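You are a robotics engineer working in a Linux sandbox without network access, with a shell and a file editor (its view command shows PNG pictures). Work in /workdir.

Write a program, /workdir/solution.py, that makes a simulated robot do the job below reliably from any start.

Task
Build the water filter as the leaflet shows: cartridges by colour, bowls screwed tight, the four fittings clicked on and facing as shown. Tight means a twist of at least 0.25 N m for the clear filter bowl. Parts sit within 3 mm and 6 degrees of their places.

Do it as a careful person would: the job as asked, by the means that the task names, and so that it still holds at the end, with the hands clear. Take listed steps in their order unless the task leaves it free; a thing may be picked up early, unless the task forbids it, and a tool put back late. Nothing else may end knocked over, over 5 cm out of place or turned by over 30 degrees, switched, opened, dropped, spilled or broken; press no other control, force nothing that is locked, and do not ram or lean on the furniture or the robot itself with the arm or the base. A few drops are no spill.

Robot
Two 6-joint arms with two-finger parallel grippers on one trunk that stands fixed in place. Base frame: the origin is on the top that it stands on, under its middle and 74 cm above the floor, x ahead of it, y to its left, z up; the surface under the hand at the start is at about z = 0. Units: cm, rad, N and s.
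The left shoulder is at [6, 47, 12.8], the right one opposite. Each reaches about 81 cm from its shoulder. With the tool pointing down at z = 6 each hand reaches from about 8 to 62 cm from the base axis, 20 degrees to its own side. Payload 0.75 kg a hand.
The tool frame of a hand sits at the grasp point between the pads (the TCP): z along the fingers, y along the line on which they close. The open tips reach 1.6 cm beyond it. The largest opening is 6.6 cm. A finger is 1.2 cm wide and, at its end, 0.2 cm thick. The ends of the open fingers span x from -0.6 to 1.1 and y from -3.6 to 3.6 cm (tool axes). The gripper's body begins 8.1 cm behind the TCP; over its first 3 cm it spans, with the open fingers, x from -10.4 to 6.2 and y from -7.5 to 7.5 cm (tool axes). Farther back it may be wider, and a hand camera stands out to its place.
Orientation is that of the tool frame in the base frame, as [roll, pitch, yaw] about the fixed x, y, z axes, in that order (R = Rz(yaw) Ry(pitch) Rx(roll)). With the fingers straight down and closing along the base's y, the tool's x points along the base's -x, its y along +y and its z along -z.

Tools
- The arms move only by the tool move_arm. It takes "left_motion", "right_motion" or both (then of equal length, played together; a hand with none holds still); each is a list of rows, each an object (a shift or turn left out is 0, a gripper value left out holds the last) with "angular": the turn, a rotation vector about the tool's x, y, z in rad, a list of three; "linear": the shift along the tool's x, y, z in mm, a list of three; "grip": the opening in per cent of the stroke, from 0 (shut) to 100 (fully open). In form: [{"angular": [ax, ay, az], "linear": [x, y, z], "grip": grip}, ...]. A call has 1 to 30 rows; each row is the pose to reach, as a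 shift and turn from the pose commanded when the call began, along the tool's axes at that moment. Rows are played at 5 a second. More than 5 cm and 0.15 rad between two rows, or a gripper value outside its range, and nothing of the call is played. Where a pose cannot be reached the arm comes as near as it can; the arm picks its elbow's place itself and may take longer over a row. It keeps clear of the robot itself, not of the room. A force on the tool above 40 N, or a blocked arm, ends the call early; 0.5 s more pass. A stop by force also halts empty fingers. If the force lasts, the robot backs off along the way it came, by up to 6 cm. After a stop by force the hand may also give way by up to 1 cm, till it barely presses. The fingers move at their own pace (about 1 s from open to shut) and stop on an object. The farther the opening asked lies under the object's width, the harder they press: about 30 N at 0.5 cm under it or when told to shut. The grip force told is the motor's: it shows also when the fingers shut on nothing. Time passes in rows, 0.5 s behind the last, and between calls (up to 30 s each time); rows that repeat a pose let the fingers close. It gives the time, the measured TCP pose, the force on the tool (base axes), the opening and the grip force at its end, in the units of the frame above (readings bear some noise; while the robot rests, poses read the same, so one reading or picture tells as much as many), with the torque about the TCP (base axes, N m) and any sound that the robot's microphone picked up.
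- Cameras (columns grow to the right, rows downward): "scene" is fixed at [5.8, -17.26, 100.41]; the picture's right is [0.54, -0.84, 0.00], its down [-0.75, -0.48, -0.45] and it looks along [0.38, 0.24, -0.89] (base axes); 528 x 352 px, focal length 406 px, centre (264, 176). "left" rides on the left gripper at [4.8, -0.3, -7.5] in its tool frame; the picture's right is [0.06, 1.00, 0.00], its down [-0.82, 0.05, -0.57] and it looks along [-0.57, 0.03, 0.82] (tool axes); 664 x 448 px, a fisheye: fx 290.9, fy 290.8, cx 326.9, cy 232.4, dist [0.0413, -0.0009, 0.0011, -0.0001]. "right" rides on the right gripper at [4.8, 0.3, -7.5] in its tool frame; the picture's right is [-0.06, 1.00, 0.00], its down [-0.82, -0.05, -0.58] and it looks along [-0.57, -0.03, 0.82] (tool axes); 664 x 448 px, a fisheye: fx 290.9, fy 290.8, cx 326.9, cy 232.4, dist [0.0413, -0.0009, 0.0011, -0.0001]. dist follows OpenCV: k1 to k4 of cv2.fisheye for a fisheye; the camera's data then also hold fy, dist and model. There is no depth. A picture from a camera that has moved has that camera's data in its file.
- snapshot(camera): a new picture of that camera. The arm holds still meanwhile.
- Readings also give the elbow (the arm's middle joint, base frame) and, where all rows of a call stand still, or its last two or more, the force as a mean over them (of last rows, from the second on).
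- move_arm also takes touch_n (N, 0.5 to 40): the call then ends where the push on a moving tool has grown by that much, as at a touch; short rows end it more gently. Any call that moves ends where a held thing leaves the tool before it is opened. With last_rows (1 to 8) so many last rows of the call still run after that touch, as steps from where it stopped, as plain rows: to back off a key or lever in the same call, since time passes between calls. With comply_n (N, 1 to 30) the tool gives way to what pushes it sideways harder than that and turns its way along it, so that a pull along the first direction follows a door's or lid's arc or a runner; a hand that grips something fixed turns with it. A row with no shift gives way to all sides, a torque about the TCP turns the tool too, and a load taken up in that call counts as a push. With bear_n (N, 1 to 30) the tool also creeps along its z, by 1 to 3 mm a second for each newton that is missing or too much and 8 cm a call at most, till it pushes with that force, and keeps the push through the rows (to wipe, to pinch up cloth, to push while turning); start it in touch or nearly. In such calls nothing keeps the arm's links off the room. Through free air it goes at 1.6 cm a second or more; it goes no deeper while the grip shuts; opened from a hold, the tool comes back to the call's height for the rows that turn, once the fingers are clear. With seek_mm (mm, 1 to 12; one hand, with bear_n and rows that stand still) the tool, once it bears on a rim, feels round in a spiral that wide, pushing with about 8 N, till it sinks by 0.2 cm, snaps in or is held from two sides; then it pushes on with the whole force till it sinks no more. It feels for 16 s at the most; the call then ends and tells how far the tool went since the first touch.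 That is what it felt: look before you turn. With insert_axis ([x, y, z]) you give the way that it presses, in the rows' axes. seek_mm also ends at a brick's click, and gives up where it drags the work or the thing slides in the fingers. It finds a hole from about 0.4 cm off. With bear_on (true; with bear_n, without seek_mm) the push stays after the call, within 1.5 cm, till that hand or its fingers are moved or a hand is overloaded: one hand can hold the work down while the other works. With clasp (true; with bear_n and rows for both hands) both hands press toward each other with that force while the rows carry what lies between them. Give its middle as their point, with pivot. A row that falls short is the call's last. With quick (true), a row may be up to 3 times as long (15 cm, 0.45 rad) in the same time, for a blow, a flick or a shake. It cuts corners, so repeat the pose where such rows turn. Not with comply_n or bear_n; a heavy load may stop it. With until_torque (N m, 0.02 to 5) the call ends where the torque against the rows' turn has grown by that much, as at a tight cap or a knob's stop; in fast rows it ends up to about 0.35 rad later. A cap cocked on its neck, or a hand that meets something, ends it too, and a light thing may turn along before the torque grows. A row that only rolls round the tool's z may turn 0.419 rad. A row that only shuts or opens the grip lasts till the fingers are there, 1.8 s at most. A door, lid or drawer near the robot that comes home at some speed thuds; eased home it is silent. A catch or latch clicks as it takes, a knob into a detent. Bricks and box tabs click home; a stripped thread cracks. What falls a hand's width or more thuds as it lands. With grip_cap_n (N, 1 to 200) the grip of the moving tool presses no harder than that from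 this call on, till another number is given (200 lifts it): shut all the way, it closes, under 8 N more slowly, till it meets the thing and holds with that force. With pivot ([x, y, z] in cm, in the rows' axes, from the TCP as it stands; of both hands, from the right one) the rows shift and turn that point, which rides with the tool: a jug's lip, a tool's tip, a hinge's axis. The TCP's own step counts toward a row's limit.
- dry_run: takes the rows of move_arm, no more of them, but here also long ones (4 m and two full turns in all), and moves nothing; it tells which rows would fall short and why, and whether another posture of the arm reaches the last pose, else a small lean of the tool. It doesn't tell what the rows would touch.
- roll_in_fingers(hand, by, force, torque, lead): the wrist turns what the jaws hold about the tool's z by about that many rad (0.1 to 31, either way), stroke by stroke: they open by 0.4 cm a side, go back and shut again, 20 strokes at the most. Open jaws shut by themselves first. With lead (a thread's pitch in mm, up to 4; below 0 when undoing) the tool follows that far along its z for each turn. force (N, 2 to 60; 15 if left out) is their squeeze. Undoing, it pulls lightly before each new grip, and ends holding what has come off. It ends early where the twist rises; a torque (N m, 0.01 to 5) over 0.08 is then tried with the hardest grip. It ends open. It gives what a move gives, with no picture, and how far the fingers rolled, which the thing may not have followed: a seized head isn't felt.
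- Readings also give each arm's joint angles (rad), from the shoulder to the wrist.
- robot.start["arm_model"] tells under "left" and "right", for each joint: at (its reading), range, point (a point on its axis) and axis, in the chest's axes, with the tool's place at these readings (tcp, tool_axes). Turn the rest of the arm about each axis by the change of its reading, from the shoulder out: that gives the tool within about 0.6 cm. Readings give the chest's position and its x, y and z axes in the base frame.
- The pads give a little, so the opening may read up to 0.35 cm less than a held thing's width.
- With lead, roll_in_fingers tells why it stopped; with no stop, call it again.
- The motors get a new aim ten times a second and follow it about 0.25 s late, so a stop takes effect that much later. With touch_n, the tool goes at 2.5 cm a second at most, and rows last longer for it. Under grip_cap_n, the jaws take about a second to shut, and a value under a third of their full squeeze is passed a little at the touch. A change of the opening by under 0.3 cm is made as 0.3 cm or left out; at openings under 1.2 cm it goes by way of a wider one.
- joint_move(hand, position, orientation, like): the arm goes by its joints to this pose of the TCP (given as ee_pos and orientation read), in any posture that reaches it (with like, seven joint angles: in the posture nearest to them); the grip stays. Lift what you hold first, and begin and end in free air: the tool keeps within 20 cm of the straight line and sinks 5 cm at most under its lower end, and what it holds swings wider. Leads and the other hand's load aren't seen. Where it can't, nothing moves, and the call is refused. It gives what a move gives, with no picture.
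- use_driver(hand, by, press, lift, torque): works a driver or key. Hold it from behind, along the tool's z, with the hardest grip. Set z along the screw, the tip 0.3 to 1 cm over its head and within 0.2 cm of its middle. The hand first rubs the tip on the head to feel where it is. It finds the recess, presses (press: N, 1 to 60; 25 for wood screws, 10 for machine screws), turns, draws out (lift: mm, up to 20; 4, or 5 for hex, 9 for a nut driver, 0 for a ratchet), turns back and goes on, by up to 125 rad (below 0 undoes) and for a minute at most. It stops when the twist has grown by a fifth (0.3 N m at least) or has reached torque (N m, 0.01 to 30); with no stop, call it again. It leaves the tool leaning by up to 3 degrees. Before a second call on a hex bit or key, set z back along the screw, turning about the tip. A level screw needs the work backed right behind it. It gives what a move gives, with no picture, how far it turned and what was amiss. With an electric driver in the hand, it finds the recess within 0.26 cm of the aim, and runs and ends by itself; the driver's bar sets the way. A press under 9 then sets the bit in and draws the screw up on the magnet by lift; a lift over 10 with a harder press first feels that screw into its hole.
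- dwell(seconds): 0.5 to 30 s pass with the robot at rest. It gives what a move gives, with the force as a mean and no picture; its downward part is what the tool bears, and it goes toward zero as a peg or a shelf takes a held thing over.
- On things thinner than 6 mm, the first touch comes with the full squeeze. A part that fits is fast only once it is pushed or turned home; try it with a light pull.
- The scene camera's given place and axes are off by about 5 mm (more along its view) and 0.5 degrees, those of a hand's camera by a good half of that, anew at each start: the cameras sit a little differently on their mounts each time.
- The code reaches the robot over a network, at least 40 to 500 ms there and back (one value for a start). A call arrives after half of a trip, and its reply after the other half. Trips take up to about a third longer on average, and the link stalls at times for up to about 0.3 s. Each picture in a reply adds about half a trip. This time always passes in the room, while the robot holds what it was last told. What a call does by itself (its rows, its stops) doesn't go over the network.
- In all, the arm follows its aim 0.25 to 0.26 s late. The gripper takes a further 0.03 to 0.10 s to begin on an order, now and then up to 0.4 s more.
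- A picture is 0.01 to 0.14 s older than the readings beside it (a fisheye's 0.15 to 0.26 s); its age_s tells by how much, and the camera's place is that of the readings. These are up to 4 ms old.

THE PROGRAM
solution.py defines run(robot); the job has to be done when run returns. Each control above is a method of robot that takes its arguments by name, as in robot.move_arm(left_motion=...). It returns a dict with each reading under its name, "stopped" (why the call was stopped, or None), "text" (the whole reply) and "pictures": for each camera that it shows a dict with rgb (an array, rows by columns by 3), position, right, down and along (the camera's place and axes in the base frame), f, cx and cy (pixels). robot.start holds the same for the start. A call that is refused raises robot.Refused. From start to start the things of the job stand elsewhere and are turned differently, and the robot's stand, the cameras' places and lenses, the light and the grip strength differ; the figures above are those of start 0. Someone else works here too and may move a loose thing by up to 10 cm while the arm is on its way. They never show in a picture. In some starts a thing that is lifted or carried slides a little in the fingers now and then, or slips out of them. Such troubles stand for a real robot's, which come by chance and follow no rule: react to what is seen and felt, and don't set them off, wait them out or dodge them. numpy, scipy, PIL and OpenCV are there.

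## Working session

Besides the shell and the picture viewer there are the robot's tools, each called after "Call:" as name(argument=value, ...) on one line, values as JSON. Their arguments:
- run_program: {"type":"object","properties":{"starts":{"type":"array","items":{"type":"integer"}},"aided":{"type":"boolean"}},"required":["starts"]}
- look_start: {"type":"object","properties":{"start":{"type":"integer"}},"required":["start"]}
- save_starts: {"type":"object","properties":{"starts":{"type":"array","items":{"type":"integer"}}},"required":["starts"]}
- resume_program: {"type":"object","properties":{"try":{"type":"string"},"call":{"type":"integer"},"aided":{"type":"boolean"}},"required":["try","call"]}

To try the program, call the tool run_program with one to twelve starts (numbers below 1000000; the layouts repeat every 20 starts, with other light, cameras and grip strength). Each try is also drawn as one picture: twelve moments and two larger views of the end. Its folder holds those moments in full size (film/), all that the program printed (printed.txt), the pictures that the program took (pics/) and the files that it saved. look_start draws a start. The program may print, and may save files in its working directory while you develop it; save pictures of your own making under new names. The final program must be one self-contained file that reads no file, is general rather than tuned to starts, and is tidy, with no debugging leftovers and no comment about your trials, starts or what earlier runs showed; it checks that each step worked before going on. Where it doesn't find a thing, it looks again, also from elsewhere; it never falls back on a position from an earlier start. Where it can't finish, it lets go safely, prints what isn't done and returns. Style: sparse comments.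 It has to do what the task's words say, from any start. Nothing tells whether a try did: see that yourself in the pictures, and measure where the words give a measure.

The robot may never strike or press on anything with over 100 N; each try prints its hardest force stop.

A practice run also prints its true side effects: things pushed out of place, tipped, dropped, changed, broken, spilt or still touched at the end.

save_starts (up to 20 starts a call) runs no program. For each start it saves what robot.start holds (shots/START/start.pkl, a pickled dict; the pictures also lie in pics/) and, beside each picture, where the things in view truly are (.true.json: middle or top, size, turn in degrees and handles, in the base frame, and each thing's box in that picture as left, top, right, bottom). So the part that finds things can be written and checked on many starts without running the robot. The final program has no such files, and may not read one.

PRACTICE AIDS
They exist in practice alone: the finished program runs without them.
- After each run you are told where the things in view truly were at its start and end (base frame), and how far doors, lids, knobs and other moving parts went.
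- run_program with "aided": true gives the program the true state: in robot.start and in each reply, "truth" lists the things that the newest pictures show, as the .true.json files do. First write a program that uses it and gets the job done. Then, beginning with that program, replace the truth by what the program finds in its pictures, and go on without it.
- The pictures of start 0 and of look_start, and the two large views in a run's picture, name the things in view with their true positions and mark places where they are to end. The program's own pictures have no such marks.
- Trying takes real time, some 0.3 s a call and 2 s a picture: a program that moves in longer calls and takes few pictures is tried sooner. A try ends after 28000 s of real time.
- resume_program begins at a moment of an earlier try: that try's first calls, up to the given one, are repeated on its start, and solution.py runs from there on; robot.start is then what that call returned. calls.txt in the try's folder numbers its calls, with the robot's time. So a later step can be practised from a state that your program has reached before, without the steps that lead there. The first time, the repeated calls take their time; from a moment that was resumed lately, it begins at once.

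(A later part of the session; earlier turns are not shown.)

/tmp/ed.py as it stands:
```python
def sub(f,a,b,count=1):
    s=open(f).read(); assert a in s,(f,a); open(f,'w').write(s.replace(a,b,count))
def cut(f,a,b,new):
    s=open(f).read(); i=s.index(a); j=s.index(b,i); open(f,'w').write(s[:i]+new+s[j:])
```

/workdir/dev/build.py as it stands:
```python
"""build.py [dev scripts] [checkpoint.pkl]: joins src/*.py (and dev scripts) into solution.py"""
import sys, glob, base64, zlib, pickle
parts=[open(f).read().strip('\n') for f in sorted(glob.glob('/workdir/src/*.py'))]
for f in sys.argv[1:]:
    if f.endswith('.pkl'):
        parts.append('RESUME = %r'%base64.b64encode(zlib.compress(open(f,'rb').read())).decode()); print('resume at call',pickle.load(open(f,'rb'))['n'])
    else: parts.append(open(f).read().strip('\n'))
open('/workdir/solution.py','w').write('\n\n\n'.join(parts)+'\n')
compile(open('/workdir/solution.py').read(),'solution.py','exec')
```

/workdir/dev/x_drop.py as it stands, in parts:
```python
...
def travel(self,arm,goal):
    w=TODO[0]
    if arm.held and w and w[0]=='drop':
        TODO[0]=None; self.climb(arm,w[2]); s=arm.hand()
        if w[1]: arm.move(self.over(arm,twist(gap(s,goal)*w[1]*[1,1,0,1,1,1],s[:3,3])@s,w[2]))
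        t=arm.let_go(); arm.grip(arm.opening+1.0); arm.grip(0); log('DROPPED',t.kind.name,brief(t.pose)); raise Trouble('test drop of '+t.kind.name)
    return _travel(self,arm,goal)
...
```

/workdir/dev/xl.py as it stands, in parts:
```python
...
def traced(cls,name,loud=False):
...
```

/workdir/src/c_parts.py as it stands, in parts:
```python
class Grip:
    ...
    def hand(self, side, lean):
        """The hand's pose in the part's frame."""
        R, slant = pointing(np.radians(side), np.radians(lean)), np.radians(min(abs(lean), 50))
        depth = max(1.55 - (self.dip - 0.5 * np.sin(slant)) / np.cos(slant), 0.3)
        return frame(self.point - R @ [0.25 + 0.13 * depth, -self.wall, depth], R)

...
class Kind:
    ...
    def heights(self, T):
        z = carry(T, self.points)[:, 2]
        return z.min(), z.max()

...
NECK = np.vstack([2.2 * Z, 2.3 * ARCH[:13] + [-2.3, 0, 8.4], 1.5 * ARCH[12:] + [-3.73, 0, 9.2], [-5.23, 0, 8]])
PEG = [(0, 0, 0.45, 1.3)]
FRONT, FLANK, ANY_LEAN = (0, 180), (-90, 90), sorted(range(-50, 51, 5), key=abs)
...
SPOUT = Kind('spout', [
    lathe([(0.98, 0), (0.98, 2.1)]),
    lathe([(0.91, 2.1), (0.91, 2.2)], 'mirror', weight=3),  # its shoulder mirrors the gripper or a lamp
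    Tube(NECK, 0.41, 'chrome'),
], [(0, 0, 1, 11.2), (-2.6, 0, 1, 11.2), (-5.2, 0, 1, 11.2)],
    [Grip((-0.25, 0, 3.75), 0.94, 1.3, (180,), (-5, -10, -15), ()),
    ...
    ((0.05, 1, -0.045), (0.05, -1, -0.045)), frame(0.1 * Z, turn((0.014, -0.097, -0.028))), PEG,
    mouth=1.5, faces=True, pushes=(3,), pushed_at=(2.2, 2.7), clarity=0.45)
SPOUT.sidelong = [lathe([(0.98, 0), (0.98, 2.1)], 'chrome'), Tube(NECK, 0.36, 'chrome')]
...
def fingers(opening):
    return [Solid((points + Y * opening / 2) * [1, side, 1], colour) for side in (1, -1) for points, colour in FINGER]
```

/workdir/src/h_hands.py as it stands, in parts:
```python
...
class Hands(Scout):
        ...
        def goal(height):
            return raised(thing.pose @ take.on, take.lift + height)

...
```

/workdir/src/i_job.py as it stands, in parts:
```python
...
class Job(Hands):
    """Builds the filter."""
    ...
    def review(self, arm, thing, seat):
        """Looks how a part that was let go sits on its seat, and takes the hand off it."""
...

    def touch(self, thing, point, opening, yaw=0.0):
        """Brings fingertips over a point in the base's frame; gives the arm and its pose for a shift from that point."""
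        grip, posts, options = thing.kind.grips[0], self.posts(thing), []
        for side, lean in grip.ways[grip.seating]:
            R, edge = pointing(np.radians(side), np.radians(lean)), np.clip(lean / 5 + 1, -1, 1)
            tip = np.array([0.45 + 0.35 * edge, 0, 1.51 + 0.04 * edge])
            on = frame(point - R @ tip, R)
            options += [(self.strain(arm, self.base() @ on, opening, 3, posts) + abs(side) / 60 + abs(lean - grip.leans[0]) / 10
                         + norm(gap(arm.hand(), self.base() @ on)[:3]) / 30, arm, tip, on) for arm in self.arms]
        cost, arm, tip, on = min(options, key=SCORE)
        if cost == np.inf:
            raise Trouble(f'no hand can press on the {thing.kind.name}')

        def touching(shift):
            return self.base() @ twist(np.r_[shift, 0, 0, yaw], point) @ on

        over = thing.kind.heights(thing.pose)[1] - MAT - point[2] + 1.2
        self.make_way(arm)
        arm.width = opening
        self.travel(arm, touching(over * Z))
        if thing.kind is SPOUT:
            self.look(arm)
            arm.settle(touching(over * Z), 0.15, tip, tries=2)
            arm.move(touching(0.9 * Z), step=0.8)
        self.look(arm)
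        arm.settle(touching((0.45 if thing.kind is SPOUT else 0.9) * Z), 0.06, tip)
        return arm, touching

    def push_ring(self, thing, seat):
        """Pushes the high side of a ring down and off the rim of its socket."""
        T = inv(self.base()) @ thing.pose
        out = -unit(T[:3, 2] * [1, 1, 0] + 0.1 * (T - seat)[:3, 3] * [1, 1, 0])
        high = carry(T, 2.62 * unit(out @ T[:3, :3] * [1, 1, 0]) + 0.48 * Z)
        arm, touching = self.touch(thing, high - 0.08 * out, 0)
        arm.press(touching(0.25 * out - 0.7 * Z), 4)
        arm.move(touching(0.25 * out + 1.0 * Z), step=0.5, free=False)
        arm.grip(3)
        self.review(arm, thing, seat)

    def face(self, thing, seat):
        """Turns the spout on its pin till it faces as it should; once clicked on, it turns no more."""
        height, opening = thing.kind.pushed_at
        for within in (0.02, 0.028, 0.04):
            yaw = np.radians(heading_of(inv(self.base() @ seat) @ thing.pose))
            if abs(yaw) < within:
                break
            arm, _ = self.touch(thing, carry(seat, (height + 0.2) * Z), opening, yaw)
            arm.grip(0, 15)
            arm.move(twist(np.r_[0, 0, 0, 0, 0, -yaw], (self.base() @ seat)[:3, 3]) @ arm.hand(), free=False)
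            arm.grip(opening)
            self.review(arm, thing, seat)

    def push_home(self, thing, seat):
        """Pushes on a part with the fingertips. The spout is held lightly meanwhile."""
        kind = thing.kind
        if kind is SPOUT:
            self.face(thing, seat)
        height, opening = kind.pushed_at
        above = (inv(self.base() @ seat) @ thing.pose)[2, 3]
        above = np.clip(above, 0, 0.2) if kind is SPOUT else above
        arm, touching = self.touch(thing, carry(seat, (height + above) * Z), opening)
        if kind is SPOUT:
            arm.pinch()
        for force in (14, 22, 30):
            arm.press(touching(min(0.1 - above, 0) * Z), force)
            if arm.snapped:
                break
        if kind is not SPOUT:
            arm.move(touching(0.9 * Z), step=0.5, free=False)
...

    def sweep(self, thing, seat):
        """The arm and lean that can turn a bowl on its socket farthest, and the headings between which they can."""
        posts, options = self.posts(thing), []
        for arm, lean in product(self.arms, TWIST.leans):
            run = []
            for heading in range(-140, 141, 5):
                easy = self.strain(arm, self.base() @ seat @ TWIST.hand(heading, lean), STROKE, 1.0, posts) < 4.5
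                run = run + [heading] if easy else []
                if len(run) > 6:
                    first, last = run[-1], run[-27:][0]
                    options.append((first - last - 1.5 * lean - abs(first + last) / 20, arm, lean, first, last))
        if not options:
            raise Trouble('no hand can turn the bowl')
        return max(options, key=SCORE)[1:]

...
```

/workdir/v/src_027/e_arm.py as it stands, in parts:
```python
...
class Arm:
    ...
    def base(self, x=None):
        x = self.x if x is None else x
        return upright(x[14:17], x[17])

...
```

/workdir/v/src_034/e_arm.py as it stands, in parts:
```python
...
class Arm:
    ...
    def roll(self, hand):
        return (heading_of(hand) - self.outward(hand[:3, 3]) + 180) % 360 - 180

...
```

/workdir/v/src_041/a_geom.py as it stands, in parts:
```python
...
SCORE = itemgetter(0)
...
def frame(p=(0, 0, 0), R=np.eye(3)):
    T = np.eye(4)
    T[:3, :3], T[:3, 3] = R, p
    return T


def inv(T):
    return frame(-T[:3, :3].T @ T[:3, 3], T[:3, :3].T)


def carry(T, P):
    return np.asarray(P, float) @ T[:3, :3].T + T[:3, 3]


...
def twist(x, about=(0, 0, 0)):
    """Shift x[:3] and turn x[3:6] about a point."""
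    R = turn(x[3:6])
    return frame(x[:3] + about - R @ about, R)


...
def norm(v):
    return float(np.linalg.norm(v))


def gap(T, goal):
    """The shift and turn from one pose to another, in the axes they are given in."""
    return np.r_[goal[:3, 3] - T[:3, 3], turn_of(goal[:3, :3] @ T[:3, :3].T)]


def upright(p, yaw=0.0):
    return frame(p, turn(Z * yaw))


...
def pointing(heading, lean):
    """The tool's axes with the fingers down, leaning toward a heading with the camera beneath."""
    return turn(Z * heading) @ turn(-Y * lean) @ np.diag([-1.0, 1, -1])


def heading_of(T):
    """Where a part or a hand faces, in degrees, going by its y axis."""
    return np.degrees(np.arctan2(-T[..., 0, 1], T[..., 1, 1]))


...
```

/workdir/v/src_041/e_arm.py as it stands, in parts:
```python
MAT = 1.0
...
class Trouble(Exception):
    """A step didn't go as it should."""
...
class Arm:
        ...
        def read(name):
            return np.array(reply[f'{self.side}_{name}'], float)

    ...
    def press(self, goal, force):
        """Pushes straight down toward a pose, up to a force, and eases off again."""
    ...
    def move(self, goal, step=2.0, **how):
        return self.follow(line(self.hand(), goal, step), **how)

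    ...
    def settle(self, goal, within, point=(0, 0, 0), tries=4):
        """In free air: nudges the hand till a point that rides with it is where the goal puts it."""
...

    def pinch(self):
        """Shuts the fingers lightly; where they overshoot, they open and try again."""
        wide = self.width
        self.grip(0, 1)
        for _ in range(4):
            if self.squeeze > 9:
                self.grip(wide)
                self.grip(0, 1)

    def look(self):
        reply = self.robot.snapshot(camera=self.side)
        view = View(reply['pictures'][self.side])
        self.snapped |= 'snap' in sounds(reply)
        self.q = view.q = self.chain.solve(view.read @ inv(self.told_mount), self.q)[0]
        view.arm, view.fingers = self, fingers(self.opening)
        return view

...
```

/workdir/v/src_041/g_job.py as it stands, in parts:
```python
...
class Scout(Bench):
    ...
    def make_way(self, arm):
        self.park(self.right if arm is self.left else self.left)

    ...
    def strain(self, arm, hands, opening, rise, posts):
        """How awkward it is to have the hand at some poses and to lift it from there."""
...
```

```bash
cd /workdir; cat > /tmp/e1.py <<'EOF'
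exec(open('/tmp/ed.py').read())
f='src/i_job.py'
cut(f,'    def touch(self, thing, point','    def push_ring','''    def touch(self, thing, point, opening, yaw=0.0):
        """Brings fingertips over a point in the base's frame; gives the arm and its pose for a shift from that point."""
        grip, posts, options = thing.kind.grips[0], self.posts(thing), []
        wide = grip.opening if thing.kind is SPOUT else opening
        for side, lean in grip.ways[grip.seating]:
            R, edge = pointing(np.radians(side), np.radians(lean)), np.clip(lean / 5 + 1, -1, 1)
            tip = np.array([0.45 + 0.35 * edge, 0, 1.51 + 0.04 * edge])
            on = frame(point - R @ tip, R)
            options += [(self.strain(arm, self.base() @ on, wide, 3, posts) + abs(side) / 60 + abs(lean - grip.leans[0]) / 10
                         + norm(gap(arm.hand(), self.base() @ on)[:3]) / 30, arm, tip, on) for arm in self.arms]
        cost, arm, tip, on = min(options, key=SCORE)
        if cost == np.inf:
            raise Trouble(f'no hand can press on the {thing.kind.name}')

        def touching(shift):
            return self.base() @ twist(np.r_[shift, 0, 0, yaw], point) @ on

        over = thing.kind.heights(thing.pose)[1] - MAT - point[2] + 1.2
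        self.make_way(arm)
        arm.width = wide
        self.travel(arm, touching(over * Z))
        if thing.kind is SPOUT:
            self.look(arm)
            arm.settle(touching(over * Z), 0.15, tip, tries=2)
            arm.move(touching(0.9 * Z), step=0.8)
        self.look(arm)
        arm.settle(touching((0.45 if thing.kind is SPOUT else 0.9) * Z), 0.06, tip)
        if wide > opening:
            arm.grip(opening)
        return arm, touching

''')
cut(f,'    def face(self, thing, seat)','    def sweep','''    def face(self, thing, seat):
        """Turns the spout on its pin till it faces as it should. It is held at its bend, where it can't roll in the fingers."""
        for within in (0.03, 0.04, 0.05):
            yaw = np.radians(heading_of(inv(self.base() @ seat) @ thing.pose))
            if abs(yaw) < within:
                break
            arm, _ = self.touch(thing, carry(seat @ upright((0, 0, 0), yaw), BEND), 0, yaw)
            arm.move(twist(np.r_[0, 0, 0, 0, 0, -yaw], (self.base() @ seat)[:3, 3]) @ arm.hand(), free=False)
            arm.grip(thing.kind.grips[0].opening)
            self.review(arm, thing, seat)

    def push_home(self, thing, seat):
        """Pushes on a part with the fingertips. Once clicked on, a fitting turns no more."""
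        kind = thing.kind
        if kind is SPOUT:
            self.face(thing, seat)
        height, opening = kind.pushed_at
        above = (inv(self.base() @ seat) @ thing.pose)[2, 3]
        above = np.clip(above, 0, 0.2) if kind is SPOUT else above
        arm, touching = self.touch(thing, carry(seat, (height + above) * Z), opening)
        for force in (14, 22, 30):
            arm.press(touching(min(0.1 - above, 0) * Z), force)
            if arm.snapped:
                break
        arm.move(touching((0.5 if kind is SPOUT else 0.9) * Z), step=0.5, free=False)
        arm.grip(kind.grips[0].opening)
        self.review(arm, thing, seat)

''')
sub('src/c_parts.py',"pushed_at=(2.2, 2.7)","pushed_at=(2.2, 1.35)")
sub('src/c_parts.py',"PEG = [(0, 0, 0.45, 1.3)]","BEND = (-1.6, 0, 8.65)\nPEG = [(0, 0, 0.45, 1.3)]")
cut('src/e_arm.py','    def pinch(self)','    def look(self)','')
EOF
python3 /tmp/e1.py; grep -n pinch src/*; cat dev/full.py dev/xl.py dev/which.py dev/x_drop.py; cat /tmp/plan.py
```

```text
ONLY=None
def run(robot):
    job=begin(robot); t0=time.time()
    try:
        if not RESUME: job.prepare()
        bad=[]
        for kind,seat,place in job.to_do():
            if ONLY and kind not in ONLY: continue
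            if kind is PLUG and any(k in CARTRIDGES.values() and abs(y-seat[1,3])<1 for k,y in bad): continue
            try: job.fit(kind,seat)
            except Trouble as e:
                say('SKIP',SPY.n,kind.name,place,e); bad.append((kind,seat[1,3]))
                job.free_hands()
                for arm in job.arms: job.park(arm)
                job.things=[t for t in job.things if not t.lost]
                SPY.snapshot(camera='scene'); log('TRUTH',truths())
    except Trouble as e: say('Stopped:',e)
    except Exception: say(traceback.format_exc()[-900:])
    mark(job,'end')
    if ONLY: job.to_do=lambda: []
    job.finish(); SPY.snapshot(camera='scene'); log('TRUTH',truths()); say('calls',SPY.n,'pics',SPY.snaps,'real',round(time.time()-t0))
def mine(word,T): return min(truths(word),key=lambda t:norm(np.array(t[1][:2])-T[:2,3]),default=None)
def nearest(job,kind): return min((t for t in job.things if t.kind is kind and t.seat is None),key=lambda t:norm(t.pose[:2,3]-job.base()[:2,3]))
def brief(a):
    if isinstance(a,Arm): return a.side
    if isinstance(a,Thing): return a.kind.name+brief(a.pose)
    if isinstance(a,Kind): return a.name
    if isinstance(a,Take): return f'<{a.cost:.1f} {a.arm.side} g{GRIPS.index(a.grip) if a.grip in GRIPS else ""} lean {180-tilt_of(a.on):.0f} side {heading_of(a.on):.0f} lift {a.lift:.2f} to h{heading_of(a.goal@a.on):.0f} l{180-tilt_of(a.goal@a.on):.0f} goal {brief(a.goal)}>'
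    if isinstance(a,np.ndarray): return f'{a[:3,3]}t{tilt_of(a):.0f}h{heading_of(a):.0f}' if a.shape==(4,4) else str(a)
    if isinstance(a,(list,tuple)): return '('+' '.join(brief(x) for x in a[:6])+')'
    if isinstance(a,float): return f'{a:.2f}'
    return 'view' if isinstance(a,View) else 'fn' if callable(a) else str(a)
def traced(cls,name,loud=False):
    f=getattr(cls,name)
    def g(self,*a,**k):
        try: r=f(self,*a,**k)
        except Exception as e:
            if not getattr(e,'told',0): e.told=1; log(f'!! {SPY.n} {name}: {type(e).__name__} {e}')
            raise
        (say if loud else log)(f'{SPY.n} {name}',brief(a),'->',brief(r)); return r
    setattr(cls,name,g)
for _n in 'sound insert set_down push_home touch screw sweep stroke pick align release plan refind inspect push_ring offset find_base calibrate travel free_hands advance'.split(): traced(Job,_n)
traced(Arm,'press'); traced(Arm,'settle')
_jfit=Job.fit
def jfit(self,kind,seat,*a):
    mark(self,f'{SPY.n:04d}'); log('=====',kind.name,seat[:3,3]); return _jfit(self,kind,seat,*a)
Job.fit=jfit
_watch=Job.watch
def watch(self,arm,*a,**k):
    try: return _watch(self,arm,*a,**k)
    finally:
        if arm.held:
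            T=arm.hand()@arm.hold; log('   held',brief(T),'hold',arm.hold[:3,3],'lean',round(180-tilt_of(arm.hold),1),'truth',mine(arm.held.kind.name.split()[-1],T))
Job.watch=watch
_review=Job.review
def review(self,arm,thing,seat):
    _review(self,arm,thing,seat); off=inv(self.base()@seat)@thing.pose
    log(f'{SPY.n} REVIEW',thing.kind.name,off[:3,3],f'tilt {tilt_of(off):.1f} yaw {heading_of(off):.1f}','truth',mine(thing.kind.name.split()[-1],thing.pose),'base',self.x[-3:]*[1,1,57.3],truths('base'))
Job.review=review
_place=Job.place
def place(self,arm,goal):
    log(f'{SPY.n} PLACE',brief(arm.held),arm.side,brief(goal)); return _place(self,arm,goal)
Job.place=place
_ident=Job.identify
def identify(self,views,thing,S):
    log('   sightings',[(o,round(f.share,2),int(f.count),brief(f.pose)) for f,o in S]); r=_ident(self,views,thing,S); log('   IDENT',r and (round(r.share,2),int(r.count),brief(r.pose))); return r
Job.identify=identify
STARTS={(27.73, 14.13, 30.58): 27, (27.0, 15.57, 30.59): 20, (26.96, 15.66, 30.6): 31, (26.91, 15.62, 30.65): 22, (28.73, 11.31, 30.52): 28, (31.57, 20.67, 30.58): 24, (25.55, 18.0, 34.07): 23, (26.46, 16.59, 35.83): 30, (35.74, 28.97, 30.62): 26, (25.43, 18.29, 36.69): 29, (27.53, 14.41, 33.74): 21, (28.62, 11.77, 30.56): 25, (31.62, 20.57, 30.63): 42, (29.15, 10.06, 30.52): 37, (30.55, 22.35, 30.64): 34, (26.43, 16.62, 30.63): 38, (28.14, 12.99, 30.56): 39, (27.08, 15.42, 30.61): 43, (24.95, 19.0, 37.45): 33, (31.34, 21.1, 30.63): 41, (27.5, 14.58, 30.64): 40, (27.63, 14.22, 30.54): 35, (26.63, 16.2, 34.14): 36, (27.93, 13.54, 30.6): 32, (30.5, 22.22, 30.71): 9, (28.29, 12.53, 30.59): 12, (25.35, 18.48, 35.07): 10, (27.58, 14.46, 30.54): 18, (25.33, 18.62, 35.39): 11, (25.42, 18.37, 34.03): 16, (26.94, 15.58, 30.59): 15, (26.79, 15.81,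 30.63): 17, (24.06, 20.45, 38.06): 13, (27.63, 14.1, 30.54): 14, (26.11, 17.33, 34.43): 19, (28.22, 12.87, 30.56): 8, (27.68, 14.18, 30.6): 7, (27.73, 13.93, 35.79): 5, (24.67, 19.43, 38.59): 2, (29.32, 24.14, 30.63): 4, (31.34, 20.92, 30.66): 3, (27.6, 14.2, 32.93): 1, (30.83, 21.86, 30.68): 0, (29.17, 24.29, 30.63): 6}
def which(robot):
    p=np.array(robot.start['pictures']['left']['position']); return min(STARTS.items(),key=lambda kv:norm(p-kv[0]))[1]
# PLAN: start -> [(step, what)], what = ('drop', share of the way, height of its lowest point) | ('off', dx, dy) | ('twist',) | None
_run=run; TODO=[None]
_travel=Job.travel
def travel(self,arm,goal):
    w=TODO[0]
    if arm.held and w and w[0]=='drop':
        TODO[0]=None; self.climb(arm,w[2]); s=arm.hand()
        if w[1]: arm.move(self.over(arm,twist(gap(s,goal)*w[1]*[1,1,0,1,1,1],s[:3,3])@s,w[2]))
        t=arm.let_go(); arm.grip(arm.opening+1.0); arm.grip(0); log('DROPPED',t.kind.name,brief(t.pose)); raise Trouble('test drop of '+t.kind.name)
    return _travel(self,arm,goal)
Job.travel=travel
_pick=Job.pick
def pick(self,thing,take):
    w=TODO[0]
    if not (w and w[0]=='slide'): return _pick(self,thing,take)
    TODO[0]=None; _pick(self,thing,take._replace(lift=take.lift+w[1])); arm=take.arm
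    arm.hold=inv(arm.hand())@raised(arm.hand()@arm.hold,w[1]); arm.move(raised(arm.hand(),0.1)); log('SLID',w[1],arm.hold[:3,3]); self.watch(arm,needed=True)
Job.pick=pick
_align=Job.align
def align(self,arm,goal,h,within):
    w=TODO[0]
    if w and w[0]=='off': TODO[0]=None; goal=frame((w[1],w[2],0))@goal
    return _align(self,arm,goal,h,within)
Job.align=align
_rev=Job.review
def rev(self,arm,thing,seat):
    w=TODO[0]
    if w and w[0]=='twist' and self.strokes:
        TODO[0]=None; log('TWIST before',(SPY.snapshot(camera=arm.side) and 0),mine('bowl',arm.hand()))
        arm.grip(0)
        for k in range(12):
            start, axis = arm.hand(), carry(self.base() @ seat, (0, 0, 0))
            if k==0: s0=start; arm.regain()
            aims,_,_=arm.course([twist(np.r_[0,0,0,0,0,np.radians(0.5*(k+1))],axis)@s0])
            arm.send(aims*3); SPY.snapshot(camera=arm.side); log('TWIST',k,round(heading_of(arm.hand())-heading_of(s0),2),arm.torque,mine('bowl',arm.hand()))
        arm.relax(); arm.grip(STROKE)
    return _rev(self,arm,thing,seat)
Job.review=rev; Job.strokes=0
_stroke=Job.stroke
def stroke(self,*a): self.strokes+=1; return _stroke(self,*a)
Job.stroke=stroke
_ref=Job.refind
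def refind(self,thing,poses):
    try: return _ref(self,thing,poses)
    finally: log(f'{SPY.n} REFOUND',not thing.lost,brief(thing),thing.middle(),'truth',mine(thing.kind.name.split()[-1],thing.pose))
Job.refind=refind
_fit2=Job.fit
def run(robot):
    plan=PLAN[which(robot)]; STEPS[:]=[STEPS[k] for k,_ in plan]; whats=[w for _,w in plan]
    global ONLY; ONLY=list(KIT)
    def fit(self,kind,seat):
        TODO[0]=whats[[s[1] is seat for s in STEPS].index(True)]; return _fit2(self,kind,seat)
    Job.fit=fit
    _run(robot)
CP=[(k,None) for k in range(3,9)]
SP=[(11,None),(15,None)]
PLAN={14:CP,15:CP,19:CP,0:CP,3:[(3,None),(5,None),(6,('drop',0.3,6)),(8,None)],4:[(4,None),(5,None),(7,None),(8,('drop',0.0,5))],5:SP,6:SP,7:SP,8:SP,9:SP,10:SP}
for _n in ('face','straighten'): traced(Job,_n)
```

```bash
cd /workdir; cat > /tmp/plan.py <<'EOF'
CP=[(k,None) for k in range(3,9)]
SP=[(11,None),(15,None)]
def YW(d): return [(11,None),(15,('yaw',d))]
PLAN={34:CP,40:CP,35:[(3,None),(6,None)]+SP,39:[(3,None),(6,None)]+SP,20:SP,21:SP,22:SP,23:SP,24:YW(6),25:YW(-6),26:YW(11),27:YW(-11)}
for _n in ('face','straighten'): traced(Job,_n)
_ins=Job.insert
def insert(self,arm,goal):
    w=TODO[0]
    if w and w[0]=='yaw': TODO[0]=None; goal=goal@upright((0,0,0),np.radians(w[1]))
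    return _ins(self,arm,goal)
Job.insert=insert
EOF
python3 dev/build.py dev/harness.py dev/xl.py dev/full.py dev/which.py dev/x_drop.py /tmp/plan.py; python3 -c "import solution"
```

```text
(no output)
```

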